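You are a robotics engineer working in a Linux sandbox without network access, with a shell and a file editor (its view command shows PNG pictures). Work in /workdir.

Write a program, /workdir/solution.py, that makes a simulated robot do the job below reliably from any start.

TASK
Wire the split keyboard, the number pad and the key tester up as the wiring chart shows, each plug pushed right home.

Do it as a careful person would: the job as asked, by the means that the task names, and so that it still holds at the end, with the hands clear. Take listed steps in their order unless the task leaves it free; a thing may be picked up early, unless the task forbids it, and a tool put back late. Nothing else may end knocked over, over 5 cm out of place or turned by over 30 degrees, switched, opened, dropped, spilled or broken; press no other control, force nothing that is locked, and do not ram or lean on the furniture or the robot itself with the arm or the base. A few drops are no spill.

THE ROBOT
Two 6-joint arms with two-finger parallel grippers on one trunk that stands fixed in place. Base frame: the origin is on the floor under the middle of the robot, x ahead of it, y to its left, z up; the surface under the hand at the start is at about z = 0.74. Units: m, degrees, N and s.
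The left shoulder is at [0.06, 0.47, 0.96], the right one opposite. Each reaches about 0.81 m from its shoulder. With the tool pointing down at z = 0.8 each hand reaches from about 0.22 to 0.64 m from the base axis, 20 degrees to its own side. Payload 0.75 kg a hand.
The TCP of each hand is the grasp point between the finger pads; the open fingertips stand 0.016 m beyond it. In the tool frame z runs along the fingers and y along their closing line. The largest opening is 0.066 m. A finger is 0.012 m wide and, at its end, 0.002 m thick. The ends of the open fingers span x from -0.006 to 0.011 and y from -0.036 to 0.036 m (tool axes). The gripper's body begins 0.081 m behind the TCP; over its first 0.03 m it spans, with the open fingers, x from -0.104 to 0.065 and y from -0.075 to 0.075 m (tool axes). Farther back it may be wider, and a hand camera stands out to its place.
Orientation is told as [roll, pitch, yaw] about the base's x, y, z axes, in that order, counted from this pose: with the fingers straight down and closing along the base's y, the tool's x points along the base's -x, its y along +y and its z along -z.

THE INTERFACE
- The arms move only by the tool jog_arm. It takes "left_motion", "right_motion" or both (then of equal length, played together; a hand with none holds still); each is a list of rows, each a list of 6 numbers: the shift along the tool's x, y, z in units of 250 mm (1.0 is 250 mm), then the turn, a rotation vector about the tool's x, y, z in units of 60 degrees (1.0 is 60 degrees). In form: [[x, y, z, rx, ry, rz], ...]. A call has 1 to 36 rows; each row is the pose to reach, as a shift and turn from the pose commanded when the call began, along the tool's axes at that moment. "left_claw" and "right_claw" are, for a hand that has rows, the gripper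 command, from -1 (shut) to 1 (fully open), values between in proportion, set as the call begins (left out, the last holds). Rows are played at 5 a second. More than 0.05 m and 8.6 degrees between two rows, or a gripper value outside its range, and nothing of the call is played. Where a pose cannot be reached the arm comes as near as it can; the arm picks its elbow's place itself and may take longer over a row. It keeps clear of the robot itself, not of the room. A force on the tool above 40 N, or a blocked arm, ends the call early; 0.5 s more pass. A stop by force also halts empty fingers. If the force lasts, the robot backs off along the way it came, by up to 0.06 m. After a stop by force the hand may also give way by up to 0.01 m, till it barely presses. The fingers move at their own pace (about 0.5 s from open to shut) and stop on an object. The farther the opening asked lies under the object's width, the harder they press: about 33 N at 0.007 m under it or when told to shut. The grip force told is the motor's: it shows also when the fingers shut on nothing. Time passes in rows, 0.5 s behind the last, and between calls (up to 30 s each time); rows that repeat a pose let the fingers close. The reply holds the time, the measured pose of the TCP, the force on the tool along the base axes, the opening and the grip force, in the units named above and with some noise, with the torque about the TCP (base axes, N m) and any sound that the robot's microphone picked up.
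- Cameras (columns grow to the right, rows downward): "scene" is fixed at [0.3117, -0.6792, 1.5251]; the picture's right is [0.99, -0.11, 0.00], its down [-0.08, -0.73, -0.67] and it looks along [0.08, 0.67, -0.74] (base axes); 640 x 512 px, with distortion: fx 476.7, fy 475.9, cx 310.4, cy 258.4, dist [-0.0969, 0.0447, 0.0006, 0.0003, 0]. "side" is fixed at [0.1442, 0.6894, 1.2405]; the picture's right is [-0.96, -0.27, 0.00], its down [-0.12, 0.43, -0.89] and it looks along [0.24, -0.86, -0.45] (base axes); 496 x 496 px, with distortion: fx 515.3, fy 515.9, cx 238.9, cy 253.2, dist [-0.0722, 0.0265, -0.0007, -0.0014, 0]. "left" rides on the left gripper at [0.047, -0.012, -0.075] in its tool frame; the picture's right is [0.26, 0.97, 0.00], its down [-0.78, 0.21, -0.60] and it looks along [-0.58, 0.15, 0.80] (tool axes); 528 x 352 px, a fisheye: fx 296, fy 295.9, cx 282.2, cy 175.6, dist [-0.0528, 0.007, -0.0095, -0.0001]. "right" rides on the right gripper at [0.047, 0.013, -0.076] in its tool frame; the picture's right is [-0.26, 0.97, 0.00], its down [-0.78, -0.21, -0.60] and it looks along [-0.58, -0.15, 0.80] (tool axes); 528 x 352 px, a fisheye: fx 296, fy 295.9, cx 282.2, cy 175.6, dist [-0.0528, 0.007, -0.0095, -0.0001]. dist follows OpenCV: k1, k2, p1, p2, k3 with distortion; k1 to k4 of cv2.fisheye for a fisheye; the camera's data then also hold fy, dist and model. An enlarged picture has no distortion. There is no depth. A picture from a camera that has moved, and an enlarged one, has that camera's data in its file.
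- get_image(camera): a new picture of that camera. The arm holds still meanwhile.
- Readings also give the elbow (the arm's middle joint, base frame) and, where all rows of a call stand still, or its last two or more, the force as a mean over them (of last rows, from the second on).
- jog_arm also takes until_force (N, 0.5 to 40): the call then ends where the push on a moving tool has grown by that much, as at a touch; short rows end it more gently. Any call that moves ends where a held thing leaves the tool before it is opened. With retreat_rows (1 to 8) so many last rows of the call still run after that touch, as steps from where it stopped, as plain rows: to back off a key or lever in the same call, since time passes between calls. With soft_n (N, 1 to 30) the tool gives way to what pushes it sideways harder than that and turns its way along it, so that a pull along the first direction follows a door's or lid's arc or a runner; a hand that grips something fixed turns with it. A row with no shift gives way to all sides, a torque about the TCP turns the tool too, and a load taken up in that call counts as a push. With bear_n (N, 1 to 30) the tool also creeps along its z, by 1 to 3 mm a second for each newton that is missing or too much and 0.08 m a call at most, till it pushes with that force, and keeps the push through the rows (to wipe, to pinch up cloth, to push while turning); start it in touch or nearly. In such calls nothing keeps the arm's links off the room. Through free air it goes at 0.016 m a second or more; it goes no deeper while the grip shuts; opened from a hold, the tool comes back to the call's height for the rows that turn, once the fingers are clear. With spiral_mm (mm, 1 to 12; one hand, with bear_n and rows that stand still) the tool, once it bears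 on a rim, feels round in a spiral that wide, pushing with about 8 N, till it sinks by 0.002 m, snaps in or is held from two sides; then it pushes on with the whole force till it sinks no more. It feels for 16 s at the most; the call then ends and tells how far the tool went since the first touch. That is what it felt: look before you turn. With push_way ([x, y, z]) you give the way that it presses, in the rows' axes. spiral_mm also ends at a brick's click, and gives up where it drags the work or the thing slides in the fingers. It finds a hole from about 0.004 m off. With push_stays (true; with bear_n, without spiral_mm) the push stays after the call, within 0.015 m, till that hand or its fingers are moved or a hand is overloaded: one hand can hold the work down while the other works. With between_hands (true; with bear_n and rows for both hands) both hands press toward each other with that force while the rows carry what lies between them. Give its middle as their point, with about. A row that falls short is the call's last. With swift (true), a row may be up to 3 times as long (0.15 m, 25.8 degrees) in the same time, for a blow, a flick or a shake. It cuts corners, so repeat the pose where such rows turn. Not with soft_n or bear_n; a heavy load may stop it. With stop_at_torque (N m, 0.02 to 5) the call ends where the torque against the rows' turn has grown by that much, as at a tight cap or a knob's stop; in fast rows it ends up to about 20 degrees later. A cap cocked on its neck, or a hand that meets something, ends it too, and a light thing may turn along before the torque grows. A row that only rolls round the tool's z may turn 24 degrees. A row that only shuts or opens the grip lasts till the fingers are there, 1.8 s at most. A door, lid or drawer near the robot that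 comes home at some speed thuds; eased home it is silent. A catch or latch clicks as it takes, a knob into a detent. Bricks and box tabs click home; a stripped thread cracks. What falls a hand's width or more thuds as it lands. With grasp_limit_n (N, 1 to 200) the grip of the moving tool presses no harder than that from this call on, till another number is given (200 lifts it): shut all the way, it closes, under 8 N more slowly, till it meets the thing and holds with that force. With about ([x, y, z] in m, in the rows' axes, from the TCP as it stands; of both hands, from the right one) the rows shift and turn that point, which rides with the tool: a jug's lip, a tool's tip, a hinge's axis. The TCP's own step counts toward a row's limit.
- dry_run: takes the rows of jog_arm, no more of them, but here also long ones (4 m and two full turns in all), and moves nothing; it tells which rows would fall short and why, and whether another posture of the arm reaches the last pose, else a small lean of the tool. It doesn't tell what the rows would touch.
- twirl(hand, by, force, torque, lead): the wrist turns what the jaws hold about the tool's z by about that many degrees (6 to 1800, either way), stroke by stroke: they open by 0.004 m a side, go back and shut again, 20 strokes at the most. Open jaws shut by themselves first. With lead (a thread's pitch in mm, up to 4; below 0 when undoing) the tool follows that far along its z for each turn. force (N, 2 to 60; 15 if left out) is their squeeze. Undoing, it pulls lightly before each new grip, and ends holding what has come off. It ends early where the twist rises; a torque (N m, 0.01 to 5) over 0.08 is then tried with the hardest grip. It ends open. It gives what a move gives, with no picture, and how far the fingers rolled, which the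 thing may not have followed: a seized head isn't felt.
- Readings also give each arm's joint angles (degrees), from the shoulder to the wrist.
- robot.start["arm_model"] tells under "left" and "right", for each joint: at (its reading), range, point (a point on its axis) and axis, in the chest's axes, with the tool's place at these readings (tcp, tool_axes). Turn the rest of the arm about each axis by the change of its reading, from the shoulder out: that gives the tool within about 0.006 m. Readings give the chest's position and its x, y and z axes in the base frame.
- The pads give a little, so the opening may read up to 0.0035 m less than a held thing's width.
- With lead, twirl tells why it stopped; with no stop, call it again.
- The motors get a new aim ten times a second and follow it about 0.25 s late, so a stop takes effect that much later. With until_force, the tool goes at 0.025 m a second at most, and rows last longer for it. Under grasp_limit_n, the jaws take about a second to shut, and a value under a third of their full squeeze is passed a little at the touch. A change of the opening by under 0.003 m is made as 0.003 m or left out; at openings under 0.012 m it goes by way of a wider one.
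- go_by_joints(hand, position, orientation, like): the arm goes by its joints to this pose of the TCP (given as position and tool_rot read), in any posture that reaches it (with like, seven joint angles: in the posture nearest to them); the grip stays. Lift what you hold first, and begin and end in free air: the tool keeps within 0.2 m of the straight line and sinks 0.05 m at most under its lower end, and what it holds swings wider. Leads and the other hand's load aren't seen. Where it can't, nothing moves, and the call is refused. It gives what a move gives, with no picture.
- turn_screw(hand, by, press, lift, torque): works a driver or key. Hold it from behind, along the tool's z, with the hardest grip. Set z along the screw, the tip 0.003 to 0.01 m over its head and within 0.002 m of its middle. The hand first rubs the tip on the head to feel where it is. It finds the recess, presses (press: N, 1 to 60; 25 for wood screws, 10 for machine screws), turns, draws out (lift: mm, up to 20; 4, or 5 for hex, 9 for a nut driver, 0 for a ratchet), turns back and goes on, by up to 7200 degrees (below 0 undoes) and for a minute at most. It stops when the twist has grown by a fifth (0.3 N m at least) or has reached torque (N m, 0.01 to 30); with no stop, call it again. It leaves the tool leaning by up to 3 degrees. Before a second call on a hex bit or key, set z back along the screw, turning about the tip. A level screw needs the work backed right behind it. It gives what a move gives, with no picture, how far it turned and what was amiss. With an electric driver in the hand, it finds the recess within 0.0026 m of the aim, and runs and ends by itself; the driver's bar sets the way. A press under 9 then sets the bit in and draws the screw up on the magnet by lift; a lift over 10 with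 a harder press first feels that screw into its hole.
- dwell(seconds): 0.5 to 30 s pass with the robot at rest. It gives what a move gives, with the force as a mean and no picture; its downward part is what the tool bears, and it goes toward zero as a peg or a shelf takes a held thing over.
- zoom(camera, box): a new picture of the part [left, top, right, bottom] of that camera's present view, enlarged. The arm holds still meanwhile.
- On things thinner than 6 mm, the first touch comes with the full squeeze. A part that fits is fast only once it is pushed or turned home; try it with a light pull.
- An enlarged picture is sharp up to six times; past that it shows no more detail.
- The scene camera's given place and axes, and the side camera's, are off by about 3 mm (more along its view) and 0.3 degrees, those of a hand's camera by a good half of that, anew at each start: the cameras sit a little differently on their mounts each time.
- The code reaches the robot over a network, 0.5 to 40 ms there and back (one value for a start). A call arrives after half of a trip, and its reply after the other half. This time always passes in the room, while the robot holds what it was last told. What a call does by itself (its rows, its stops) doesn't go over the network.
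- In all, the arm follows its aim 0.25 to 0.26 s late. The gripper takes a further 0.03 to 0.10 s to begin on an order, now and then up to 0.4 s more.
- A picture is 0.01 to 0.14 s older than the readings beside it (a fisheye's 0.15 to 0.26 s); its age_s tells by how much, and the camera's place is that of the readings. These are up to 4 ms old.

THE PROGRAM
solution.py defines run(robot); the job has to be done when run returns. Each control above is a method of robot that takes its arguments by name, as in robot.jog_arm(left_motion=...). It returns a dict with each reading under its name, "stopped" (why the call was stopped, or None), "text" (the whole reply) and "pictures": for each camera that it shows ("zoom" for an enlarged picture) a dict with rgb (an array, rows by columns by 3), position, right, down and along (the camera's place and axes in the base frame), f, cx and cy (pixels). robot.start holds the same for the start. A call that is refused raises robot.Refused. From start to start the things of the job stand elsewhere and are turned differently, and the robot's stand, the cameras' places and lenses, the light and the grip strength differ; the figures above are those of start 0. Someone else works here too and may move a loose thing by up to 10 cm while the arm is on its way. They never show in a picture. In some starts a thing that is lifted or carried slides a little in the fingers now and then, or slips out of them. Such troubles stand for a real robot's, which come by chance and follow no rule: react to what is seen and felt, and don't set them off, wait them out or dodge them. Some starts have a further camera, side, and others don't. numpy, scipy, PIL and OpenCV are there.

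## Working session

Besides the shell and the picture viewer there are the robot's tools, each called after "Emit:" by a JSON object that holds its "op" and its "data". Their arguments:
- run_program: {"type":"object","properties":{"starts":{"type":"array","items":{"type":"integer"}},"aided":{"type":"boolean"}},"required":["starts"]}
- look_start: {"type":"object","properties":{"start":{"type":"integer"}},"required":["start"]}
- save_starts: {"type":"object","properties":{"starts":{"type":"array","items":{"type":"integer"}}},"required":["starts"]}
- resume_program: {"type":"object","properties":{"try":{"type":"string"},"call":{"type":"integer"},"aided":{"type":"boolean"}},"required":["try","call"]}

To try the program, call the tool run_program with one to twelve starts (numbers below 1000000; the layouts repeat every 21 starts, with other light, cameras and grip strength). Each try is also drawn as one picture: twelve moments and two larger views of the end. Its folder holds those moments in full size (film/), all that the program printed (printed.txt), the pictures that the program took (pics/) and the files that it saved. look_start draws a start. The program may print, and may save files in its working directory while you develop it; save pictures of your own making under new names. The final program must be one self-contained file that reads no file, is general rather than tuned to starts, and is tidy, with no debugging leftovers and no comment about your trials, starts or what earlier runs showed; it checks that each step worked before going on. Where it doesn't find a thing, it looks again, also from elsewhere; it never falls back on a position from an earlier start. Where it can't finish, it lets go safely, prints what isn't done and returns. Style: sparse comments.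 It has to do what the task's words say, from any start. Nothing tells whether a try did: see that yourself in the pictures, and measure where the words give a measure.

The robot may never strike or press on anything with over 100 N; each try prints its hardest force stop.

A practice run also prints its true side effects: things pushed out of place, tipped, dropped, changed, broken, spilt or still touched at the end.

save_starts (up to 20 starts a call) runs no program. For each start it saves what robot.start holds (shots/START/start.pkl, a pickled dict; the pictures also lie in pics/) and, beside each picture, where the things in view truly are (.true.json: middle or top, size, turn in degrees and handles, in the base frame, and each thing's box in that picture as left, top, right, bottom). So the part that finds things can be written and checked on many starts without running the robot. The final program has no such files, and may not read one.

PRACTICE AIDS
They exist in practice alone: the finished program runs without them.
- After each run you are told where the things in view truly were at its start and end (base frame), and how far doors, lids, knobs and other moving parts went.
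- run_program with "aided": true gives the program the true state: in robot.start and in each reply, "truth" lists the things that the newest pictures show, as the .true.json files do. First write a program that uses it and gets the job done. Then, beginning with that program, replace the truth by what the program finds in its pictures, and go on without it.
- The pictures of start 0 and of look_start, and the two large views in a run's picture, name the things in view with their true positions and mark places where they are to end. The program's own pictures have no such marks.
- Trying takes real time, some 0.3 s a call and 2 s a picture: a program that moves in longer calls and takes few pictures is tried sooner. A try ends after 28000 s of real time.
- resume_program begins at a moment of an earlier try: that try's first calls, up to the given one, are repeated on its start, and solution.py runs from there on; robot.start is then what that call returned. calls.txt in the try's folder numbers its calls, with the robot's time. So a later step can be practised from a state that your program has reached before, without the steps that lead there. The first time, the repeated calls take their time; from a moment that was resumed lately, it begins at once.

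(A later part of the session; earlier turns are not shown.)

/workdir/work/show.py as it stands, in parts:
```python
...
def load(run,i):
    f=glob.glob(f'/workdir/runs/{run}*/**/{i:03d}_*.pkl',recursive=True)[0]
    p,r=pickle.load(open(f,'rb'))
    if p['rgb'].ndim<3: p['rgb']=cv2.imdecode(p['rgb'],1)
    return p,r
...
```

```bash
cd /workdir && cat src/20_sockets.py src/30_plugs.py
```

```text
# Sockets. Frame: middle of the plate, x into the device, z up. Sizes in mm.
PLATE = (20.1, 10.85)
HOLES = {'barrel': (6.65, 6.65), 'usb_a': (13.25, 5.75), 'usb_c': (9.65, 3.7), 'jack': (4.65, 4.65)}
SOCKET_HEIGHTS = {'barrel': 28.5 * MM, 'usb_a': 28.5 * MM, 'usb_c': 14 * MM, 'jack': 14 * MM}
ROUND = ('barrel', 'jack')
HOLE_RISE = 0.3


def on_face(yz, rise=0.0):
    return np.concatenate([np.full(yz.shape[:-1] + (1,), -rise), yz], -1) * MM


def rectangle(size, counts):
    points, normals = [], []
    for side in (-1, 1):
        for axis in (0, 1):
            p, n = np.zeros((2, counts[1 - axis], 2))
            p[:, 1 - axis] = np.linspace(-1, 1, len(p)) * (size[1 - axis] / 2 - min(1.2, size[1] / 8))
            p[:, axis], n[:, axis] = side * size[axis] / 2, side
            points.append(p)
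            normals.append(n)
    return np.vstack(points), np.vstack(normals)


def socket_outline(kind):
    """Outline points, and a step from each towards its darker side."""
    p, n = rectangle(PLATE, (30, 16))
    points, steps = [on_face(p)], [on_face(n)]
    if kind in ROUND:
        a = np.linspace(0, 2 * np.pi, 32, endpoint=False)
        n = np.c_[np.cos(a), np.sin(a)]
        p = n * HOLES[kind] / 2
    elif kind:
        p, n = rectangle(HOLES[kind], (14, 6))
    if kind:
        points.append(on_face(p, HOLE_RISE))
        steps.append(on_face(-n))
    return np.vstack(points), np.vstack(steps)


def socket_pattern(kind, yz):
    y, z = np.abs(yz[..., 0]), np.abs(yz[..., 1])
    w, h = HOLES[kind]
    hole = np.hypot(y, z) < w / 2 if kind in ROUND else (y < w / 2) & (z < h / 2)
    return ((y < PLATE[0] / 2) & (z < PLATE[1] / 2) & ~hole).astype(np.float32)


def face_grid(half_width, low, high, step):
    return np.stack(np.meshgrid(np.arange(-half_width, half_width + 1e-6, step),
                                np.arange(low, high + 1e-6, step)), -1)


def shade(view):
    if not hasattr(view, 'shade'):
        view.shade = np.log(cv2.GaussianBlur(view.rgb @ np.float32([0.5, 0.4, 0.1]), (0, 0), 0.6) + 12)
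        view.grey = view.rgb @ np.float32([0.5, 0.4, 0.1])
    return view.shade


def likeness(view, T, kind):
    """Correlation of what shows at T with a socket of this kind, and the share of it that shows."""
    yz = face_grid(12, -7.4, 6.8, 0.3)
    uv = view.pixels(on_face(yz), T)
    seen = view.shows(uv)
    pattern = socket_pattern(kind, yz)[seen]
    if seen.mean() < 0.1 or pattern.std() < 0.1:
        return 0.0, 0.0
    return float(np.nan_to_num(np.corrcoef(sample(shade(view), uv)[seen], pattern)[0, 1])), float(seen.mean())


def fit_socket(view, T, kind, leeway, reach=0.8):
    shade(view)
    points, steps = socket_outline(kind)
    along = np.cross(steps, EYE[0])

    def match(T, reach):
        uv = view.pixels(points, T)
        tangent = view.pixels(points + 0.01 * along, T) - uv
        normals = unit(tangent[:, ::-1] * [1, -1])
        normals *= np.sign(((view.pixels(points + 0.01 * steps, T) - uv) * normals).sum(1))[:, None]
        seen = view.shows(uv)
        if not seen.any():
            return points, uv, normals, seen
        uv, normals = uv[seen], normals[seen]
        offset, fall = find_edges(view.grey, uv, normals, reach)
        found = uv + normals * offset[:, None]
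        return points[seen], found, normals, (fall > max(2.5, 0.3 * np.median(fall))) & view.shows(found)

    reaches = np.maximum(np.array([1, 0.6, 0.3, 0.2]) * reach * view.scale(T), [3, 2.5, 2, 2])
    return fit_pose(view, T, match, reaches, T, leeway)


def search_face(view, T, kinds, half_width, half_height, slants, least):
    """Likely sockets in the plane of T, of which at least a given share shows: (correlation, frame), best first."""
    step = 0.5
    yz = face_grid(half_width + 14, -half_height - 9, half_height + 9, step)
    uv = view.pixels(on_face(yz), T)
    seen = view.shows(uv).astype(np.float32)
    image = sample(cv2.GaussianBlur(shade(view), (0, 0), max(0.5, 0.2 * view.scale(T))), uv)
    image = (image - np.median(image)) * seen
    local = face_grid(14, -9, 9, step)
    best = 0.0
    for slant in slants:
        warped = np.stack([local[..., 0], local[..., 1] - slant * local[..., 0]], -1)
        window = ((np.abs(warped[..., 0]) < 12) & (np.abs(warped[..., 1]) < 7.1)).astype(np.float32)
        count = cv2.matchTemplate(seen, window, cv2.TM_CCORR) + 1e-3
        mean = cv2.matchTemplate(image, window, cv2.TM_CCORR) / count
        variance = cv2.matchTemplate(image**2, window, cv2.TM_CCORR) / count - mean**2
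        for kind in kinds:
            pattern = socket_pattern(kind, warped)
            lit = cv2.matchTemplate(seen, pattern, cv2.TM_CCORR) / count
            both = cv2.matchTemplate(image, pattern, cv2.TM_CCORR) / count
            score = (both - mean * lit) / np.sqrt((np.abs(variance) + 0.002) * (np.abs(lit - lit**2) + 0.01))
            best = np.maximum(best, score * (count > least * window.sum()))
    peaks = np.argwhere((best > 0.45) & (best >= cv2.dilate(best, np.ones((9, 17), np.uint8))))
    middle = np.array(local.shape[:2]) // 2
    found = [(float(best[tuple(at)]), T @ shift(*on_face(yz[tuple(at + middle)]))) for at in peaks]
    return sorted(found, key=lambda item: -item[0])


def find_sockets(view, T, depth, half_width, half_height):
    """All sockets that show whole in a box about T (mm), as (kind, frame)."""
    found, tried, sockets = [], [], []
    for x in np.linspace(-depth, depth, 1 + 2 * int(np.ceil(depth / 14))):
        found += search_face(view, T @ shift(x * MM), ('barrel', 'usb_a', 'usb_c'), half_width, half_height,
                             (-0.2, -0.1, 0, 0.1, 0.2), 0.9)
    for first, S in sorted(found, key=lambda item: -item[0]):
        spot = view.pixels(S[:3, 3])
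        if len(tried) >= 8 or any(norm(spot - other) < 4 * view.scale(S) for other in tried):
            continue
        tried.append(spot)
        S, _ = fit_socket(view, S, None, spread(20, [4, 4, 15]), 1.6)
        kind = max(HOLES, key=lambda kind: likeness(view, S, kind)[0])
        S, share = fit_socket(view, S, kind, spread(20, 10), 0.6)
        score, seen = likeness(view, S, kind)
        upright = S[2, 2] > np.cos(np.radians(11)) and abs(S[2, 3] - TABLE - SOCKET_HEIGHTS[kind]) < 0.02
        log('    cand', kind, S[:3, 3] * 1e3, angles(S), '%.2f %.2f %.2f %.2f' % (first, share, score, seen)) if score > 0.7 else 0
        if share > 0.75 and score > 0.8 and seen > 0.9 and upright:
            if all(norm(S[:3, 3] - other[:3, 3]) > 0.01 for _, other in sockets):
                sockets.append((kind, S))
    return sockets


# Plugs. Frame: middle of the body's front, x along the pin, z up. Sizes in mm.
BODIES = {'barrel': (26, 11, 11, 2.0), 'usb_a': (26, 16, 9, 1.5), 'usb_c': (26, 13, 8.3, 1.5), 'jack': (26, 10, 10, 2.0)}
PINS = {'barrel': (9, 5.5, 5.5), 'usb_a': (8, 12, 4.5), 'usb_c': (6, 8.4, 2.6), 'jack': (13, 3.5, 3.5)}
SLEEVE = (9.3, 7.2, 5.0)
CORD = 4.0
CABLES = {'red': ('barrel', 'barrel'), 'blue': ('usb_a', 'usb_c'),
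          'yellow': ('usb_a', 'usb_c'), 'green': ('jack', 'jack')}
TINTS = {'red': (1, -0.6, -0.4), 'yellow': (0.5, 0.5, -1), 'blue': (-0.4, -0.6, 1), 'green': (-0.5, 1, -0.5)}
CORNERS = np.array([[x, y, z] for x in (-1, 1) for y in (-1, 1) for z in (-1, 1)], float)
BALL = unit(np.array([[x, y, z] for x in range(5) for y in range(5) for z in range(5) if x + y + z == 4], float))


def body_points(kind):
    length, width, height, radius = BODIES[kind]
    inner = np.array([length, width, height]) / 2 - radius
    return ((CORNERS[:, None] * (inner + radius * BALL)).reshape(-1, 3) - [length / 2, 0, 0]) * MM


def ring(x, diameter):
    a = np.linspace(0, 2 * np.pi, 24, endpoint=False)
    return np.c_[np.full(24, x), np.cos(a) * diameter / 2, np.sin(a) * diameter / 2] * MM


def pin_points(kind):
    if kind in ROUND:
        return np.vstack([ring(0, PINS[kind][1]), ring(PINS[kind][0], PINS[kind][1])])
    return (CORNERS + [1, 0, 0]) * PINS[kind] / 2 * MM


def sleeve_points(kind):
    back = -BODIES[kind][0]
    return np.vstack([ring(back, SLEEVE[1]), ring(back - SLEEVE[0], SLEEVE[2])])


def silhouette(view, T, cloud, spacing=0.7):
    """Evenly spaced points on the outline of a convex cloud, their pixels and outward normals."""
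    uv = view.pixels(cloud, T)
    hull = cv2.convexHull(uv.astype(np.float32), returnPoints=False)[:, 0]
    hull = np.r_[hull, hull[0]]
    sides = np.diff(uv[hull], axis=0)
    run = np.r_[0, np.cumsum(norm(sides, axis=1) + 1e-9)]
    at = np.arange(0, run[-1], max(1.0, spacing * view.scale(T)))
    k = np.searchsorted(run, at, 'right') - 1
    part = ((at - run[k]) / (run[k + 1] - run[k]))[:, None]
    points = cloud[hull[k]] * (1 - part) + cloud[hull[k + 1]] * part
    here = view.pixels(points, T)
    normals = unit(sides[k][:, ::-1] * [1, -1])
    normals *= np.sign(((here - here.mean(0)) * normals).sum(1))[:, None]
    return points, here, normals


def tint(view, colour):
    """How much of this colour each pixel has: the amount, and that as a share of its brightness."""
    if not hasattr(view, 'tints'):
        view.tints, view.light = {}, view.rgb.max(2)
    if colour not in view.tints:
        rgb = view.rgb * getattr(view, 'balance', np.ones(3, np.float32))
        r, g, b = np.moveaxis(cv2.GaussianBlur(rgb, (0, 0), 0.8), -1, 0)
        lead = {'red': r - np.maximum(1.25 * g - 0.25 * b, b), 'yellow': 1.1 * np.minimum(r, g) - 0.1 * np.maximum(r, g) - b,
                'blue': b - np.maximum(r, g), 'green': g - np.maximum(r, b)}[colour]
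        view.tints[colour] = rgb @ np.float32(TINTS[colour]), lead / (np.maximum(np.maximum(r, g), b) + 10)
    return view.tints[colour]


def has_colour(view, colour, uv):
    """Which pixels have the colour itself, and not just its glow on something near."""
    purity = tint(view, colour)[1]
    return sample(purity, uv) > max(0.2, 0.5 * np.percentile(purity[::2, ::2], 99.7))


def fit_plug(view, T, colour, kind, leeway, reach=2.0):
    """Fits the body's outline and the black sleeve's to the picture."""
    amount, purity = tint(view, colour)
    body, sleeve = body_points(kind), sleeve_points(kind)
    cord = np.vstack([ring(x, CORD) for x in -BODIES[kind][0] - SLEEVE[0] - np.array([0, 5])])

    def edges(T, cloud, image, sign, reach, covers, spacing=0.7):
        points, uv, normals = silhouette(view, T, cloud, spacing)
        mask = view.hidden.copy()
        for cover in covers:
            view.hide(view.pixels(cover, T), 0.4 * view.scale(T) + reach / 2, mask)
        seen = view.shows(uv, mask)
        points, uv, normals = points[seen], uv[seen], sign * normals[seen]
        if not seen.any():
            return points, uv, normals, seen[seen]
        offset, fall = find_edges(image, uv, normals, reach)
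        return points, uv + normals * offset[:, None], normals, fall > 0.25 * np.percentile(fall, 70)

    def match(T, reach):
        scale = view.scale(T)
        outer = edges(T, body, amount if reach < max(3.1, 0.35 * scale) else purity, 1, reach, [sleeve])
        if len(outer[0]):
            outer[3][:] &= sample(purity, (outer[1] - outer[2] * max(2, 0.7 * scale))[None])[0] > 0.1
        inner = edges(T, sleeve, view.light, -1, reach, [cord])
        return [np.concatenate(part) for part in zip(outer, inner)]

    reaches = np.maximum(np.array([reach, reach, reach / 2, 0.6, 0.3, 0.3]) * view.scale(T), [4, 4, 3.5, 3.2, 2.5, 2.5])
    return fit_pose(view, T, match, reaches, T, leeway)


def best_fit(view, starts, sort, leeway, reach):
    """The first good fit from these starts, else the best."""
    fits = []
    for T in starts:
        fits.append(fit_plug(view, T, *sort, leeway, reach))
        if fits[-1][1] > 0.72:
            break
    return max(fits, key=lambda fit: fit[1])


def patch(x0, x1, y0, y1, step=2.0):
    xs, ys = (np.linspace(a, b, max(1, int(round((b - a) / step)) + 1)) for a, b in ((x0, x1), (y0, y1)))
    return np.stack(np.meshgrid(xs, ys), -1).reshape(-1, 2)


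class Floor:
    """The table from above, a pixel a millimetre, as one view shows it."""

    def __init__(self, view, low, high, height):
        self.low, self.height = np.array(low, float), height
        x, y = np.meshgrid(np.arange(low[0], high[0], MM), np.arange(low[1], high[1], MM))
        uv = view.pixels(np.stack([x, y, np.full_like(x, height)], -1))
        self.seen = view.shows(uv)
        self.masks = {colour: has_colour(view, colour, uv) & self.seen for colour in CABLES}
        self.points = np.stack([x, y], -1)
        light = sample(view.rgb.max(2), uv)
        around = cv2.blur(cv2.dilate(light * self.seen, np.ones((21, 21), np.uint8)), (15, 15))
        self.coloured = np.any(list(self.masks.values()), 0)
        self.black = (light < 0.4 * around) & self.seen & ~self.coloured

    def candidates(self, colour):
        """Places that look like a plug's body with its sleeve and cable behind it."""
        mask = self.masks[colour]
        own = np.where(mask, 1, np.where(self.coloured | ~self.seen, 0.45, 0)).astype(np.float32)
        black = np.where(self.black, 1, np.where((self.coloured & ~mask) | ~self.seen, 0.4, 0)).astype(np.float32)
        core = cv2.erode(mask.astype(np.uint8), cv2.getStructuringElement(cv2.MORPH_ELLIPSE, (7, 7)))
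        spots = np.argwhere(cv2.dilate(core, np.ones((7, 7), np.uint8))[::2, ::2])[:, ::-1] * 2.0
        spots = spots[::1 + len(spots) // 1500]
        if not len(spots):
            return []
        flank = 11 if CABLES[colour][0] == 'usb_a' else 8.5
        parts = [(own, patch(-11, 11, -4, 4, 2.7), 1.0), (black, patch(-22, -16, -1, 1), 0.6),
                 (own, patch(-31, -26, 0, 0), 0.2), (own, patch(17.5, 20, -4, 4), -0.4),
                 (own, np.vstack([patch(-10, 10, y, y, 4) for y in (-flank, flank)]), -0.4)]
        yaws = np.arange(-180, 180, 6)
        scores = np.array([sum(weight * sample(image, spots[:, None] + local @ euler(yaw=yaw)[:2, :2].T).mean(1)
                               for image, local, weight in parts) for yaw in yaws])
        best, found = scores.max(0), []
        while best.max() > 0.85 and len(found) < 5:
            k = best.argmax()
            middle = frame(euler(yaw=yaws[scores[:, k].argmax()]), np.r_[self.low + spots[k] * MM, self.height])
            found.append((float(best[k]), middle @ shift(13 * MM)))
            best[norm(spots - spots[k], axis=1) < 14] = 0
        return found

    def cord_of(self, plug):
        """Frames along a plug's cord, every 5 mm, with x towards the plug."""
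        mask = cv2.GaussianBlur(self.masks[plug.colour].astype(np.float32), (0, 0), 1.2)
        T, frames = level(plug.pose) @ shift(-0.034), []
        T[2, 3] = self.height
        for _ in range(18):
            turns = [T @ frame(euler(yaw=yaw)) for yaw in range(-40, 41, 5)]
            ahead = np.array([carry(O, np.outer([-3, -6, -9, -12], EYE[0]) * MM)[:, :2] for O in turns])
            fits = sample(mask, (ahead - self.low) / MM).mean(1) - np.abs(np.arange(-40, 41, 5)) / 250
            T = turns[fits.argmax()] @ shift(-0.005)
            if fits.max() > 0.5:
                frames.append(T)
        return frames


class Plug:
    def __init__(self, colour, kind, pose, quality):
        self.colour, self.kind, self.pose, self.quality = colour, kind, pose, quality
        self.sort, self.in_hand = (colour, kind), None

    def middle(self):
        return carry(self.pose, [-13 * MM, 0, 0])


def fit_rolled(view, T, sort):
    """Fits a plug that its cable holds tilted or on edge."""
    period = 90 if sort[1] in ROUND else 180
    fits = [fit_plug(view, T @ frame(euler(roll)), *sort, spread(6, [15, 8, 12]), 3)
            for roll in np.array([-0.25, 0.25, 0.5]) * period]
    P, share = max(fits, key=lambda fit: fit[1])
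    return P @ frame(euler(-period * round(angles(P)[0] / period))), share


def find_plugs(view, floor, wanted, leeway):
    """The plugs of the wanted (colour, kind) that may lie on this piece of floor."""
    plugs = []
    for colour in sorted({colour for colour, _ in wanted}):
        for score, T in floor.candidates(colour):
            for kind in sorted({kind for other, kind in wanted if other == colour}):
                nudges = [(0, 0), (-4, 0), (4, 0), (0, -9), (0, 9)][:5 if score > 1.3 else 1]
                starts = [T @ shift(-0.013) @ frame(euler(yaw=yaw), [x * MM, 0, 0]) @ shift(0.013) for x, yaw in nudges]
                P, share = best_fit(view, starts, (colour, kind), leeway, 3)
                if share < 0.8 and score > 1.1 and view.scale(T) > 2.5:
                    rolled, better = fit_rolled(view, T, (colour, kind))
                    if better > share + 0.1:
                        P, share = rolled, better
                log('  plug', colour, kind, P[:3, 3] * 1e3, angles(P), '%.2f %.2f' % (score, share)) if share + score > 1.5 else 0
                if share > 0.35 and norm(P[:2, 3] - T[:2, 3]) < 0.02:
                    plugs.append(Plug(colour, kind, P, share + score - 8 * abs(P[2, 3] - floor.height)))
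    return plugs


def find_strands(plug, sightings):
    """Points about a plug, in its level frame, where all of the (view, pose) sightings allow another cable."""
    grid = np.stack(np.meshgrid(np.arange(-66, 22, 1.5), np.arange(-15, 15.1, 1.5), np.arange(-3, 27, 1.5)), -1) * MM
    grid = grid.reshape(len(grid), -1, 3)
    strands = np.zeros(grid.shape[:2], bool)
    for colour in CABLES:
        allowed, shown = True, False
        for view, P in sightings:
            own = view.hidden.copy()
            view.hide(view.pixels(body_points(plug.kind), P), 1.5 * view.scale(P), own)
            uv = view.pixels(grid, level(P))
            hit = has_colour(view, colour, uv)
            allowed &= hit | ~view.shows(uv)
            shown |= hit & view.shows(uv, own if colour == plug.colour else None)
        cord = (grid[..., 0] < -0.031) & (grid[..., 2] < 0.01) & (np.abs(grid[..., 1]) < -0.5 * grid[..., 0] - 0.012)
        strands |= allowed & shown & ~(cord & (colour == plug.colour))
    return grid[strands]
```

```bash
cd /workdir && ls runs/ && ls runs/019_start10 | head -20 && cat work/sum.py && python3 work/sum.py 019 2>/dev/null | head -150
```

```text
003_start0
004_start0
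005_start0
006_start0
007_start0
008_start1
009_start0
010_start0
011_start0
012_start0
013_start0
014_start0
015_start0
015_start3
015_start7
016_start15
016_start20
016_start3
016_start5
017_start1
017_start2
017_start4
017_start6
017_start8
017_start9
018_start1
018_start4
019_start10
019_start11
019_start12
019_start13
019_start14
019_start16
000_left.pkl
001_left.pkl
002_left.pkl
003_left.pkl
004_left.pkl
005_right.pkl
006_right.pkl
007_right.pkl
008_right.pkl
009_right.pkl
010_left.pkl
011_left.pkl
012_left.pkl
013_left.pkl
014_right.pkl
015_right.pkl
016_right.pkl
017_right.pkl
018_right.pkl
019_right.pkl
import sys,re,glob
for run in sys.argv[1:]:
  for d in sorted(glob.glob(f'/workdir/runs/{run}*')):
    print('==',d.split('/')[-1]); line='';pic=0;last=None;ent=0;rep=0
    out=[]
    for l in open(d+'/log.txt'):
        w=l.split()
        if not w: continue
        n=[float(x) for x in re.findall(r'-?\d+\.?\d*',l[l.find('['):])] if '[' in l else []
        if w[0]=='pic': pic=int(w[1])
        elif w[0]=='JOB':
            out.append(line)
            name=l[4:l.find('[')].strip() if '[' in l else l[4:].strip()
            line='%d %s'%(pic,name)+(' (%d,%d|%d) %s'%(n[0],n[1],n[5],' '.join(w[-5:-1])) if n else '')
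        elif w[0]=='SHIFT': line+=' SHIFT(%s %s %s %s)'%(w[1][0],w[2],w[3],w[4][0])
        elif w[0]=='DRAG': line+=' DRAG(%s)'%w[1][0]
        elif w[0]=='lay': line+=' lay(%d,%d|%d)'%(n[0],n[1],n[3])
        elif w[0]=='missed': line+=' MISS'
        elif w[0]=='enter': ent+=1
        elif w[0]=='strands': line+=(' land%+d/%s'%(float(w[2]),w[3]) if abs(float(w[2]))>1 or int(w[3])>50 else '')+(' roll%d/%d'%(n[0],n[1]) if abs(n[0])>9 or abs(n[1])>9 else ''); ent=0
        elif w[0]=='down' and (abs(n[1])>3 or abs(n[2])>4.2): line+=' down%s'%n[:3]
        elif w[0]=='grip': line+=' g'+w[1]
        elif w[0]=='pressed': line+=' e%d P%s%s'%(ent,w[1],'' if n[3] else '(miss %s)'%n[:3])
        elif w[0]=='check':
            f=[float(x) for x in l[:l.find('[')].split()[-3:]]
            line+=' c%.1f'%-n[3] if f[1]>=0.6 and f[2]>=0.6 else ' c?'
        elif w[0]=='SETBACK': line+=' !!'+' '.join(w[1:])
        elif 'heard' in l and 'heard: snap\n' not in l: line+=' <%s@%d>'%(l[l.find('heard')+7:].strip()[:30],pic)
        elif 'stopped in' in l: line+=' <STOP@%d %s>'%(pic,l[l.find('hand)')+6:][:22] if 'force on' not in l else re.search(r'limit at (\d+)',l).group(1)+'N')
    out.append(line)
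    for l in out[:40]:
        if l: print(l[:330])
    if len(out)>40: print('...',len(out),out[-1][:200])
== 019_start10
24 power pack OUT (380,190|-8) 2.72 left -16 0.0 g10.1 e2 P19 c0.5
38 key tester POWER (340,54|-61) 2.65 left -16 0.0 g10.1 e2 P19 c0.1
52 key tester USB 2 (450,94|-1) 2.53 left -16 0.0 g15.1 e2 P16 c-0.1
65 number pad USB (443,-3|0) 2.73 right -20 0.0 !!the yellow plug does not show from near by
72 number pad USB (444,-10|0) 2.70 right -20 0.0 <STOP@72 46N> !!the hand was stopped on its way
75 number pad USB (442,-9|0) 2.66 right -20 0.0 g12.3 e3 P16 c-0.2
90 key tester USB 1 (386,-38|0) 2.27 left -20 0.1 down[-16.2, 27.3, 3.0] g0.0 !!the blue plug was not gripped cleanly
103 main half USB (371,-228|-1) 2.63 right -16 0.0 g12.0 e3 P16 c-0.2
122 key tester USB 1 (379,-52|-19) 2.17 left -20 0.0 <STOP@125 52N> down[-27.4, 28.0, -0.7] g0.0 !!the blue plug was not gripped cleanly
128 key tester USB 1 (395,-50|-16) 2.48 left -16 0.4 DRAG(b) g2.8 lay(397,27|0)
133 key tester USB 1 (397,19|1) 2.56 left -12 0.0 down[-20.3, -23.9, -1.1] g0.0 !!the blue plug was not gripped cleanly
139 key tester USB 1 (399,6|-1) 2.57 left -16 0.0 down[-8.8, -4.9, -5.3] g3.1 !!the blue plug was not gripped cleanly
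145 key tester USB 1 (410,16|-1) 2.26 left -20 0.0 DRAG(b) g3.1 lay(372,-40|0)
150 key tester USB 1 (359,-21|0) 2.28 left -20 0.0 land-6/1 roll-65/7 down[4.8, -11.9, 7.7] g0.0 !!the blue plug was not gripped cleanly
156 main half LINK (416,-260|2) 2.55 right -12 0.1 g9.0 e2 P28 c0.2
168 second half LINK (418,-362|-35) 2.64 right -16 0.0 g9.0 e2 P22 c0.0
180 key tester USB 1 (358,-41|-9) 2.52 left -12 0.0 <pop@181> roll-53/6 down[-1.2, 0.2, -4.3] g0.0 !!the blue plug was not gripped cleanly c0.2 c-0.1 c0.3 c-0.1 c0.2 c0.1
191 key tester USB 2 (494,62|-4) 2.54 left 0 inf DRAG(y) g2.5 lay(447,103|0) <STOP@193 46N>
195 key tester USB 2 (445,104|18) 2.56 left -20 0.0 g15.1 e3 P16 c0.2
208 key tester USB 1 (381,-34|-4) 2.52 left -16 0.0 DRAG(b) g2.2 lay(397,14|0)
211 key tester USB 1 (397,14|1) 2.50 left -16 0.0 land+12/0 roll-49/3 g15.7 MISS e17 P30(miss [14.6, 1.3, 7.2]) !!the blue plug does not sit in the fingers lay(447,125|0)
243 key tester USB 1 (441,112|19) 2.50 left -20 0.0 roll-30/0 g0.0 !!the blue plug was not gripped cleanly
249 key tester USB 1 (438,107|19) 2.53 left -12 0.0 roll-29/0 g0.0 !!the blue plug was not gripped cleanly
253 key tester USB 1 (429,109|19) 2.58 left -16 0.0 DRAG(b) g2.8 lay(372,124|0)
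256 key tester USB 1 (346,144|41) 2.60 left -16 0.0 land-6/0 g15.4 e3 P25 c-0.2 c0.4 c0.2 c-0.3 c0.2 c0.4 c0.2 c0.1
== 019_start11
24 power pack OUT (419,314|0) 2.65 left -8 0.3 g9.9 e3 P19 c0.7
41 key tester POWER (406,214|-13) 2.71 left -12 0.1 g9.9 e5 P22 c0.3
59 key tester USB 2 (420,173|-18) 2.65 left -12 0.1 g15.0 e3 P16 c-0.1
74 number pad USB (392,63|-18) 2.71 left -16 0.0 g11.8 e4 P16 c-0.1
90 key tester USB 1 (363,133|11) 2.55 left -16 0.0 land+6/0 g15.0 e3 P16 c0.1
104 main half USB (391,-83|-22) 2.52 right -16 0.0 g12.2 e4 P16 c-0.1
118 main half LINK (430,-241|-1) 2.73 right -16 0.0 g9.0 e4 P19 c0.2
132 second half LINK (432,-342|-35) 2.57 right -16 0.0 g9.0 e1 P16 c0.4 c0.8 c0.3 c0.0 c-0.1 c-0.1 c-0.2 c0.2 c0.3
== 019_start12
24 power pack OUT (439,218|-9) 2.69 left -16 0.0 g10.0 e3 P19 c0.2
39 key tester POWER (421,118|-37) 2.71 left -16 0.0 g10.0 e2 P18 c0.4
53 key tester USB 2 (453,177|-9) 2.67 left -16 0.0 g15.1 <STOP@56  the held thing left t> !!the yellow plug slipped out
60 number pad USB (449,79|-8) 2.62 left -16 0.0 g11.9 e3 P16 c-0.2
75 key tester USB 2 (451,182|13) 2.56 left -20 0.0 g15.1 e2 P16 c-0.2
88 key tester USB 1 (325,34|20) 2.68 left -16 0.0 g14.9 e2 P16 c-0.1
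102 main half USB (396,-152|-64) 2.31 right -16 0.0 g11.9 e4 P16 c-0.1
116 main half LINK (341,-244|31) 2.58 right -4 0.8 g8.9 e3 P19 c0.1
128 second half LINK (399,-334|-50) 2.63 right -16 0.0 g8.9 e2 P19 c0.0 c0.2 c0.4 c-0.1 c-0.2 c-0.2 c-0.1 c0.1 c0.1
== 019_start13
23 power pack OUT (418,282|-4) 2.70 left -12 0.3 g10.1 e4 P19 c0.1
40 key tester POWER (406,172|-42) 2.66 left -12 0.1 g10.1 e2 P16 c0.2
54 key tester USB 2 (499,191|-36) 2.60 left -16 0.0 g15.0 e3 P16 c-0.1
68 number pad USB (450,96|-32) 2.66 left -16 0.0 g12.0 e3 P16 c-0.1
82 key tester USB 1 (419,64|21) 2.68 left -16 0.0 g15.0 e3 P16 c-0.0
96 main half USB (478,-114|-38) 2.36 right -36 0.0 g12.0 e9 P13 c-0.0
116 main half LINK (492,-39|-23) 2.26 right -20 0.6 land+12/31 down[-0.3, 2.9, 8.2] g9.0 e2 P22 c0.1
128 second half LINK (363,-188|-75) 2.47 right -16 0.0 g9.2 e2 P16 c0.2 c0.1 c0.2 c-0.1 c-0.1 c-0.1 c0.5 c0.1 c0.3
== 019_start14
 !!power pack OUT is not as it was <STOP@31 40N> !!the hand was stopped on its way !!power pack OUT is not as it was <STOP@53 42N> !!the hand was stopped on its way !!power pack OUT is not as it was !!power pack OUT is not as it was !!power pack OUT is not as it was !!power pack OUT is not as it was <STOP@129 42N> !!the hand was
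== 019_start16
23 key tester USB 2 (405,140|11) 2.62 left -16 0.0 g15.1 e3 P16 c0.0
38 number pad USB (417,22|3) 2.73 right -20 0.0 g11.9 e3 P19 c-0.2
53 power pack OUT (445,161|-26) 2.69 left -16 0.0 g9.9 e2 P16 c0.4
66 key tester POWER (387,59|-52) 2.63 left -16 0.0 g9.9 e3 P16 <pop@77> c0.4 c-1.2 c0.5 c-0.1
84 key tester USB 2 (485,85|-28) 2.66 left -24 0.0 g14.8 e5 P12 c0.2
100 key tester USB 1 (449,-35|-9) 2.68 left -28 0.7 g15.1 e3 P16 c0.2
112 main half USB (405,-225|-58) 2.47 right -16 0.0 g11.9 e3 P16 c-0.1
125 main half LINK (448,-191|-8) 2.62 right -16 0.0 g9.0 e1 P19 c0.1
135 second half LINK (438,-293|-9) 2.57 right -12 0.1 g9.0 e1 P19 c0.1 c0.4 c0.5 c0.1 c0.2 c-0.1 c-0.2 c0.0 c0.1
```

```bash
cd /workdir && awk '/^pic 89 /,/^pic 96 /' runs/019_start10/log.txt | cut -c1-260; awk '/^pic 121 /,/^pic 127 /' runs/019_start10/log.txt | cut -c1-260; cat > work/t_st.py <<'E'
import pickle,sys,glob,numpy as np
np.set_printoptions(precision=1,suppress=True,linewidth=200)
run=sys.argv[1]
for i in eval(sys.argv[2]):
    f=glob.glob('/workdir/runs/%s/%03d_*.pkl'%(run,i))[0]
    p,d=pickle.load(open(f,'rb'))
    print(i,d['side'],'t%.0f'%d['time'],'L',np.array(d['left_position'])*1e3,np.array(d['left_tool_rot']),np.array(d['left_joint angles']),'F',np.array(d['left_contact_force']),'R',np.array(d['right_position'])*1e3)
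E
python3 work/t_st.py 019_start10 "range(86,100)"; python3 work/t_st.py 019_start10 "range(120,140)"
```

```text
pic 89 call 363 t 445
  plug blue usb_a [381.4 -232.5 741.5] [-2.2 2.8 -5.7] 1.80 0.50
  plug blue usb_c [382.2 -230.8 739.8] [-2.9 2.1 -1.9] 1.80 0.93
  plug blue usb_a [386.1 -38.9 742.2] [-0.2 2.4 -0.7] 1.46 0.83
  plug blue usb_c [385.5 -41.6 744.2] [-0.3 2.2 -1.9] 1.46 0.58
  plug green jack [425. -261.3 738.3] [-6.3 2.7 -0.5] 1.74 0.89
pic 90 call 366 t 449
  plug blue usb_a [368.5 -231.4 739.7] [-0.1 2.4 -1.4] 1.80 0.53
  plug blue usb_c [369.1 -229. 738.2] [0.4 1.9 -1.3] 1.80 0.87
  plug green jack [412.7 -361.3 738.7] [0.2 4. 1.1] 1.77 0.98
JOB key tester USB 1 [386.1 -38.9 742.2] [-0.2 2.4 -0.7] 2.27 left -20 0.1 0
pic 91 call 368 t 452
    cand usb_a [497.7 120.7 767.1] [-0.1 -0.6 -5. ] 0.89 1.00 0.94 1.00
  sockets usb_a [497.4 120.8 766.3] -5.0 [-3.9 1.4 0. ]
pic 92 call 371 t 456
pic 93 call 373 t 458
  plug blue usb_a [403.9 -47.3 741.6] [-0.3 -0.9 -7.6] 1.80 0.87
pic 94 call 375 t 460
  plug blue usb_a [403.2 -43.4 741.8] [0. -1.3 -8.5] 1.07 0.59
  strands 212 0.0 0 [0. -1.3 -8.5]
  down [-16.2 27.3 3. ] [-7.8 11.3 17. ]
  grip 0.0 16.0
SETBACK the blue plug was not gripped cleanly
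ROUND 7 call 383
pic 95 call 386 t 474
pic 96 call 389 t 479
pic 121 call 460 t 566
pic 122 call 462 t 569
  plug blue usb_a [379.9 -52.4 747.4] [-1. 1.8 -19.5] 1.43 0.76
JOB key tester USB 1 [379.9 -52.4 747.4] [-1. 1.8 -19.5] 2.17 left -20 0.0 0
pic 123 call 464 t 572
    cand usb_a [498.8 120.8 766.4] [0.3 -0.6 -4.5] 0.86 1.00 0.94 1.00
  sockets usb_a [498.7 120.8 765.9] -4.5 [-4.2 2. 0. ]
pic 124 call 467 t 575
  plug blue usb_a [397.6 -46.5 741.9] [0.1 0.7 -18.4] 1.77 0.82
pic 125 call 469 t 577
  plug blue usb_a [400.9 -44.3 742.3] [-0. 0.4 -18.7] 1.80 0.88
  strands 102 0.0 0 [-0. 0.4 -18.7]
   [473 jog_arm t=581.8] stops so far: 2, the hardest at 52 N stopped in row 3 (left hand): the force on the tool passed its limit at 52 N (the readings are from after the stop); the commanded pose is now the measured one
  down [-27.4 28. -0.7] [-1.1 2.5 0.1]
  grip 0.0 17.3
SETBACK the blue plug was not gripped cleanly
ROUND 9 call 476
pic 126 call 480 t 590
  plug blue usb_a [488.4 -124.7 742.6] [-2.4 2.1 -8.5] 1.80 0.51
  plug blue usb_a [395.1 -50.7 735.3] [4.4 2.8 -16.2] 1.67 0.89
pic 127 call 483 t 595
86 right t421 L [ 329.2  395.1 1014.1] [2.8 2.  0.7] [ 17.  -12.4   0.  112.4  -2.1  82.8  17.9] F [-0.8 -0.4 -0.5] R [477.5 -12.3 770.7]
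87 right t432 L [ 329.7  394.9 1014. ] [2.9 2.  0.6] [ 17.1 -12.4   0.  112.4  -2.1  82.8  17.9] F [ 0.4  0.1 -0.5] R [476.3  -9.6 804.9]
88 left t440 L [292.8  35.3 987.3] [3.8 3.5 0.4] [61.3 32.4  0.  56.7  1.3 96.  61.6] F [-1.7  2.8 -1.4] R [ 318.6 -361.2 1005.7]
89 right t445 L [ 323.   399.7 1014.3] [3.  1.8 0.4] [ 16.7 -13.9   0.  113.9  -2.4  82.7  17.4] F [ 1.3 -1.7  1.4] R [ 317.7 -202.6  999.7]
90 right t449 L [ 325.   391.9 1010.3] [2.8 2.8 0.5] [ 17.7 -12.4   0.  113.2  -1.8  82.7  18.4] F [-1.1 -0.4 -0.6] R [ 318.4 -379.1  999.6]
91 left t452 L [439.2 157.8 792.3] [  3.1 -20.5  -5.2] [ 45.7  33.8   0.   97.3 -25.8  38.1  60. ] F [-0.9  1.6  0.3] R [ 318.1 -379.2  999.3]
92 left t456 L [314.4  38.4 814.9] [  3.3 -21.6  -1.6] [ 67.7  36.5   0.   87.  -26.4  53.7  82. ] F [-1.8  3.3  0.2] R [ 318.  -379.4  999.2]
93 left t458 L [297.5  -0.3 835.8] [  3.  -21.8  -1.7] [ 71.1  39.5   0.   76.7 -24.6  61.2  81.5] F [-0.3  1.6  1.4] R [ 317.9 -379.4  999.1]
94 left t460 L [360.8  -7.  771.4] [  3.4 -21.   -8.6] [ 64.4  50.3   0.   69.3 -24.1  53.7  69.7] F [-1.2  3.6  1.2] R [ 317.8 -379.7  999.3]
95 left t474 L [291.6  42.9 965. ] [8.7 6.  0.2] [61.1 35.4  0.  56.3  1.1 98.8 60.9] F [-1.   2.1 -1.2] R [ 317.5 -380.   999.1]
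96 right t479 L [ 328.7  397.7 1013.3] [ 2.6  1.7 -0.1] [ 16.5 -12.9   0.  113.1  -2.   82.2  16.6] F [ 1.  -0.5  0.9] R [ 316.8 -180.  1002.7]
97 right t483 L [ 332.5  388.8 1009.5] [2.8 2.4 0.4] [ 17.9 -11.1   0.  112.1  -1.9  82.2  18.5] F [-1.7  0.  -1.3] R [ 317.4 -358.9  999.4]
98 left t485 L [327.  392.2 998.5] [3.8 4.  0.5] [ 17.9 -10.6   0.  113.8  -2.3  81.8  18.7] F [0.7 0.1 1.5] R [ 317.3 -359.   999.1]
99 left t487 L [309.3 206.6 990.8] [4.3 3.8 0.6] [46.7  5.8  0.  96.4 -0.1 83.6 47.1] F [ 0.5 -0.4  2.8] R [ 317.1 -359.2  998.9]
120 left t564 L [362.4 497.5 926.3] [3.  3.9 1.6] [ -3.1  -1.9   0.  119.   -3.4  66.8  -0.3] F [-0.7  0.4  1.5] R [ 320.7 -338.7  998.9]
121 left t566 L [346.3 313.2 924.6] [3.7 4.4 1. ] [ 29.3   3.4   0.  112.8  -1.   69.5  30.5] F [ 0.4 -0.1  0.9] R [ 320.6 -338.8  998.7]
122 left t569 L [327.8 135.  914.5] [4.4 4.2 0.7] [51.1 22.1  0.  87.9  0.6 76.  51.4] F [-0.3  1.   0.6] R [ 320.5 -339.   998.6]
123 left t572 L [434.6 145.  780.5] [  2.4 -20.2  -5. ] [ 47.   35.9   0.   95.9 -25.6  37.3  61.4] F [ 0.  -0.8  1.2] R [ 320.4 -339.1  998.5]
124 left t575 L [313.5  31.7 810.8] [  3.6 -19.4 -19.9] [ 66.4  35.1   0.   90.  -23.1  46.3  61.9] F [0.  0.6 0.8] R [ 320.3 -339.2  998.4]
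125 left t577 L [342.   -9.3 760.8] [  3.6 -19.5 -19.2] [ 65.4  48.8   0.   74.3 -22.4  48.   60.6] F [0.  0.6 0. ] R [ 320.  -339.4  998.3]
126 left t590 L [288.2 -33.3 955. ] [ 4.4  4.2 -0.3] [ 64.9  56.6   0.   18.3   2.1 110.9  65. ] F [-0.5 -0.7  0.7] R [ 319.8 -339.4  998.1]
127 right t595 L [333.8 336.1 996.8] [3.4 3.1 0.6] [ 27.1  -6.    0.  109.2  -1.6  81.1  27.9] F [ 2.7 -1.8  0. ] R [ 320.6 -199.7  998.7]
128 right t598 L [333.6 336.4 996.7] [3.4 3.1 0.6] [ 27.   -6.1   0.  109.3  -1.6  81.1  27.9] F [ 1.6 -1.5  0.9] R [ 320.8 -377.9  998.9]
129 right t602 L [333.5 337.  996.7] [3.4 3.1 0.7] [ 27.   -6.1   0.  109.4  -1.6  81.1  27.8] F [ 1.2 -0.7 -0.1] R [322.3 -49.3 854.7]
130 right t604 L [333.4 337.1 996.6] [3.4 3.1 0.7] [ 27.   -6.1   0.  109.4  -1.6  81.1  27.8] F [ 1.4 -0.9  0.2] R [358.1 -35.  807.1]
131 left t630 L [289.3 -10.  935.8] [11.3  7.3  0.7] [ 63.9  56.3   0.   23.5   1.8 113.6  64.4] F [0.3 0.9 0.5] R [ 319.9 -359.1 1003.6]
132 right t635 L [335.5 338.6 995.4] [3.6 3.3 0.8] [ 26.6  -5.7   0.  109.2  -1.7  81.1  27.6] F [ 1.6 -1.9  0.4] R [ 318.3 -182.1  999.4]
133 right t638 L [335.3 338.8 995.3] [3.6 3.3 0.8] [ 26.6  -5.8   0.  109.3  -1.7  81.1  27.6] F [ 1.3 -1.   0.5] R [ 317.9 -360.8  999.9]
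134 left t641 L [445.  100.  756.6] [  4.5 -11.5  -3.9] [ 48.   48.3   0.   74.7 -14.1  52.8  52.7] F [-7.   6.3  9. ] R [ 317.6 -361.   999.5]
135 left t644 L [336.8  35.4 782.7] [  4.7 -11.1   2. ] [ 62.1  44.8   0.   75.8 -13.9  59.6  71.6] F [ 0.  -0.5  0.8] R [ 317.  -361.2  999.3]
136 left t646 L [359.6   7.1 759.2] [  4.4 -11.7   1.3] [ 61.5  53.7   0.   63.1 -13.9  62.5  69.6] F [-7.   7.4 23.2] R [ 316.9 -361.2  999.1]
137 left t659 L [304.1   0.6 976.9] [4.7 5.1 0.9] [ 61.6  45.5   0.   35.5   2.5 105.7  62.8] F [ 3.4 -5.4  1. ] R [ 316.2 -360.6  998.5]
138 right t664 L [331.2 347.  996.3] [3.8 4.5 1.1] [ 25.4  -6.3   0.  109.8  -1.4  82.3  26.5] F [ 1.9 -1.5 -0.3] R [ 318.8 -162.3  996.6]
139 right t667 L [331.  347.2 996.2] [3.9 4.5 1.1] [ 25.4  -6.4   0.  109.8  -1.4  82.3  26.5] F [ 0.9 -1.   0.4] R [ 319.1 -338.4  997. ]
```

```bash
cd /workdir && python3 work/t_st.py 019_start10 "range(60,88)" | cut -c1-170; awk '/^pic 64 /,/^pic 76 /' runs/019_start10/log.txt | cut -c1-360; grep -n "jog_arm\|go_by" runs/019_start10/log.txt | grep -v "heard: snap" | cut -c1-300 | head -20
```

```text
60 left t316 L [475.9  83.6 780.4] [  5.2 -14.1  -2.9] [ 47.6  51.5   0.   63.4 -15.8  59.6  52.7] F [-4.2  4.2  2.4] R [ 320.5 -338.3 1000. ]
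61 left t318 L [477.6  84.4 780.8] [  5.9 -13.5  -4.1] [ 47.4  52.1   0.   62.2 -15.5  60.9  51. ] F [-5.4  0.8  0.7] R [ 320.5 -338.3 1000. ]
62 left t328 L [482.2  83.  798.8] [  4.5 -15.8  -5.3] [ 47.3  49.2   0.   64.5 -16.3  58.6  50.2] F [ 3.9 -3.8 -1.3] R [ 320.5 -338.5  999.9]
63 left t332 L [314.7  -7.7 994.7] [3.8 3.4 0.3] [ 61.5  54.5   0.   14.5   1.3 116.   62.2] F [ 0.1 -0.1  0.7] R [ 320.5 -338.5  999.9]
64 right t338 L [ 321.6  362.1 1006.5] [3.9 3.1 0.2] [ 24.  -10.3   0.  111.9  -2.3  82.9  24.5] F [ 1.5 -1.1  0.4] R [ 320.4 -199.5 1000.7]
65 right t340 L [ 321.4  362.3 1006.4] [3.9 3.2 0.3] [ 24.  -10.4   0.  112.   -2.3  82.9  24.5] F [ 1.  -1.1  0.2] R [ 320.7 -378.6 1001.6]
66 right t344 L [ 321.4  362.5 1006.2] [3.9 3.2 0.3] [ 24.  -10.4   0.  112.1  -2.3  82.9  24.4] F [ 0.6 -0.8  0.7] R [455.5 -14.8 800.5]
67 right t347 L [ 321.3  362.6 1006.2] [3.9 3.2 0.3] [ 24.  -10.4   0.  112.1  -2.3  82.9  24.4] F [ 1.7 -2.1  0.1] R [394.4 -42.6 815.9]
68 right t351 L [ 321.1  362.8 1006.2] [3.9 3.2 0.3] [ 23.9 -10.5   0.  112.1  -2.3  82.9  24.4] F [ 0.4 -1.3  0.2] R [393.5 -37.3 812.3]
69 right t351 L [ 321.1  362.8 1006.2] [3.9 3.2 0.3] [ 23.9 -10.5   0.  112.1  -2.3  82.9  24.4] F [ 0.4 -1.3  0.2] R [393.5 -37.3 812.3]
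70 left t354 L [ 318.6   52.9 1012.5] [3.9 3.4 0.4] [ 57.9  32.2   0.   52.2   0.9 100.8  58.2] F [-2.3  2.9 -2. ] R [422.4 -53.  823.5]
71 right t358 L [ 319.   414.2 1017.5] [2.9 2.4 0.5] [ 13.8 -15.    0.  114.3  -2.3  83.9  14.5] F [ 1.5 -0.5  0. ] R [422.2 -53.3 824.4]
72 right t364 L [ 320.6  410.8 1016. ] [2.9 2.2 0.5] [ 14.5 -14.7   0.  114.3  -2.3  83.3  15.1] F [-1.   0.3  0.4] R [ 251.2 -103.4  827.9]
73 left t374 L [ 313.2   68.1 1021.8] [2.2 2.6 0.6] [57.4 26.4  0.  59.9  1.  96.9 57.9] F [-0.6  0.5  1. ] R [ 323.6 -362.9 1005.4]
74 right t381 L [ 322.5  410.1 1018.2] [2.8 1.8 0.5] [ 14.5 -14.7   0.  113.9  -2.3  83.3  15.3] F [ 1.1 -0.7  0.9] R [ 319.6 -160.3  999.4]
75 right t385 L [ 323.5  404.4 1014.4] [3.  2.5 0.6] [ 15.6 -13.6   0.  113.6  -2.2  83.3  16.4] F [-1.5  0.2  0. ] R [ 321.6 -338.5 1000.4]
76 right t390 L [ 326.   399.6 1013.8] [2.7 2.3 0.7] [ 16.2 -13.1   0.  113.2  -1.9  82.9  17.1] F [-1.9  1.6 -0.2] R [454.6 -13.5 797.1]
77 right t394 L [ 327.4  397.3 1012.9] [2.7 2.3 0.7] [ 16.5 -12.7   0.  112.9  -1.9  82.8  17.4] F [-1.3 -0.3 -0.7] R [392.8 -49.2 818. ]
78 right t396 L [ 327.5  397.4 1013.4] [2.7 2.3 0.7] [ 16.6 -12.7   0.  112.9  -1.9  82.8  17.4] F [-1.1  0.7 -0.8] R [421.6   6.3 784.6]
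79 right t405 L [ 328.4  395.9 1013.7] [2.8 2.1 0.7] [ 16.9 -12.5   0.  112.6  -2.1  82.8  17.9] F [-0.9  0.1  0.2] R [421.1   9.7 802.6]
80 right t407 L [ 328.5  395.7 1013.8] [2.8 2.1 0.7] [ 17.  -12.5   0.  112.6  -2.1  82.8  17.9] F [-0.8  0.4  0.9] R [453.7 -12.  770.6]
81 right t409 L [ 328.6  395.7 1013.9] [2.8 2.1 0.7] [ 17.  -12.5   0.  112.6  -2.1  82.8  17.9] F [-1.5  0.5 -0.4] R [464.3 -12.8 769.5]
82 right t411 L [ 328.8  395.5 1013.9] [2.8 2.1 0.7] [ 17.  -12.4   0.  112.5  -2.1  82.8  17.9] F [-1.   0.3  0.1] R [469.4 -12.4 769.6]
83 right t414 L [ 328.9  395.3 1014. ] [2.8 2.  0.7] [ 17.  -12.4   0.  112.5  -2.1  82.8  17.9] F [-0.4  0.   0.3] R [472.1 -11.5 771.4]
84 right t418 L [ 329.1  395.2 1014.1] [2.8 2.  0.7] [ 17.  -12.4   0.  112.5  -2.1  82.8  17.9] F [-0.3  0.2 -0.2] R [476.3 -10.3 771.8]
85 right t420 L [ 329.1  395.2 1014.1] [2.8 2.  0.7] [ 17.  -12.4   0.  112.4  -2.1  82.8  17.9] F [-0.4  0.5  0.3] R [476.9 -12.4 770.7]
86 right t421 L [ 329.2  395.1 1014.1] [2.8 2.  0.7] [ 17.  -12.4   0.  112.4  -2.1  82.8  17.9] F [-0.8 -0.4 -0.5] R [477.5 -12.3 770.7]
87 right t432 L [ 329.7  394.9 1014. ] [2.9 2.  0.6] [ 17.1 -12.4   0.  112.4  -2.1  82.8  17.9] F [ 0.4  0.1 -0.5] R [476.3  -9.6 804.9]
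pic 64 call 280 t 338
  plug blue usb_a [388.3 -234.7 742. ] [-2.5 2. -5.8] 1.80 0.51
  plug blue usb_c [389.1 -233. 740.5] [-3.1 1. -1.9] 1.80 0.93
  plug blue usb_a [393.3 -40.1 741. ] [-0.5 0.4 -1.3] 1.44 0.77
  plug blue usb_c [392.1 -43.4 745. ] [-0.1 0.8 -1.4] 1.44 0.51
  plug green jack [432.4 -263.7 739.4] [-6.2 1.2 -0.5] 1.74 0.88
pic 65 call 282 t 340
  plug blue usb_a [375.7 -228.4 739.8] [0.6 0.8 3. ] 1.80 0.47
  plug blue usb_c [376. -230.3 739. ] [0.5 0.8 -1.1] 1.80 0.89
  plug green jack [420. -362.6 740.4] [0. 2.8 1. ] 1.77 0.98
JOB number pad USB [443.7 -3.2 741.3] [1.4 1.3 -0. ] 2.73 right -20 0.0 0
pic 66 call 284 t 344
    cand usb_c [494.6 -10.6 757.2] [-0.2 -1.4 2. ] 0.89 1.00 0.95 1.00
  sockets usb_c [493.5 -10.4 756.2] 2.0 [2.7 2.6 0.1]
pic 67 call 287 t 347
  plug yellow usb_c [414.2 8.3 745.7] [-0.8 -3.8 -172.3] 1.41 0.71
pic 68 call 289 t 351
pic 69 call 290 t 351
SETBACK the yellow plug does not show from near by
ROUND 4 call 290
pic 70 call 293 t 354
  plug blue usb_a [394.4 -60.3 736.8] [-5.5 -0.2 -8.8] 1.58 0.78
  plug blue usb_c [392. -56.9 744.6] [0.9 1.9 -7.4] 1.58 0.56
  plug yellow usb_c [444.3 -10.8 741.1] [-3.3 -0.6 0. ] 1.80 0.93
  plug yellow usb_c [497.6 71.8 745.3] [0.1 0.2 90.9] 1.43 0.43
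pic 71 call 296 t 358
  plug blue usb_a [392.6 -232.2 744.6] [5.7 -0.9 -3. ] 1.60 0.73
  plug blue usb_c [392.8 -230.5 745.4] [2.8 -0.1 -3.2] 1.60 0.86
  plug blue usb_a [221.2 -115.8 747.9] [-2. -1.7 84.7] 1.33 0.31
  plug blue usb_c [223.8 -116.4 748.1] [-0.1 -2.1 81.6] 1.33 0.35
  plug blue usb_a [238.2 -175.9 743.3] [1.5 -2.1 -71.7] 1.31 0.38
  plug green jack [434.8 -257.7 746.1] [1.4 -1.7 4.4] 1.59 0.89
  plug green jack [435.1 -269.5 740.8] [0.8 1.3 -3.8] 1.46 0.91
  plug green jack [367.5 -258.1 741.4] [-0.3 0.8 176.3] 1.31 0.47
pic 72 call 299 t 364
  plug green jack [443.3 -349.7 738.5] [4.3 2.1 -0.9] 1.41 0.87
  plug green jack [436.4 -330.6 746. ] [0.5 -1.6 11.2] 1.13 0.60
JOB number pad USB [444.3 -10.8 741.1] [-3.3 -0.6 0. ] 2.70 right -20 0.0 0
   [301 jog_arm t=367.2] stops so far: 1, the hardest at 46 N stopped in row 9 (right hand): the force on the tool passed its limit at 46 N (the readings are from after the stop); the commanded pose is now the measured one
SETBACK the hand was stopped on its way
ROUND 5 call 301
pic 73 call 305 t 374
  plug blue usb_a [392.1 -58.4 736.9] [-6.3 -0.1 -8.9] 1.74 0.79
  plug blue usb_c [389.8 -54.8 744.5] [-0. 1.7 -7.6] 1.74 0.56
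  plug yellow usb_c [442.1 -9.1 740.8] [-2.9 -0.6 -0.4] 1.80 0.89
  plug yellow usb_c [511.4 59.2 747.2] [-1.1 -3.6 -9.1] 1.47 0.58
pic 74 call 309 t 381
  plug blue usb_a [384.3 -229.5 741. ] [-0.1 2.3 -1.1] 1.80 0.51
  plug blue usb_c [385.6 -232.8 737.6] [-4.4 0.5 -2.4] 1.80 0.85
  plug blue usb_a [354.5 -45.2 745.3] [0.2 0.8 174.6] 1.34 0.19
  plug blue usb_c [356. -41.3 746.2] [0.1 0.2 178.4] 1.34 0.31
  plug green jack [426.3 -260.9 741. ] [-1.3 3.3 0.3] 1.77 0.63
pic 75 call 312 t 385
  plug blue usb_a [372.5 -232.8 739.3] [-0.4 2.2 -4.5] 1.80 0.54
  plug blue usb_c [373.2 -229.7 737.7] [5.6 1.1 -0.4] 1.80 0.94
  plug green jack [416.5 -362.5 739.5] [-4.4 3.6 0.3] 1.74 0.98
  plug green jack [414. -260.4 741.7] [1.8 3.1 2.8] 1.52 0.98
JOB number pad USB [442.1 -9.1 740.8] [-2.9 -0.6 -0.4] 2.66 right -20 0.0 0
pic 76 call 315 t 390
347:   [301 jog_arm t=367.2] stops so far: 1, the hardest at 46 N stopped in row 9 (right hand): the force on the tool passed its limit at 46 N (the readings are from after the stop); the commanded pose is now the measured one
524:   [473 jog_arm t=581.8] stops so far: 2, the hardest at 52 N stopped in row 3 (left hand): the force on the tool passed its limit at 52 N (the readings are from after the stop); the commanded pose is now the measured one
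730:   [693 jog_arm t=881.8] heard: pop
771:   [742 jog_arm t=950.3] stops so far: 3, the hardest at 52 N stopped in row 1 (left hand): the force on the tool passed its limit at 46 N (the readings are from after the stop); the commanded pose is now the measured one
```

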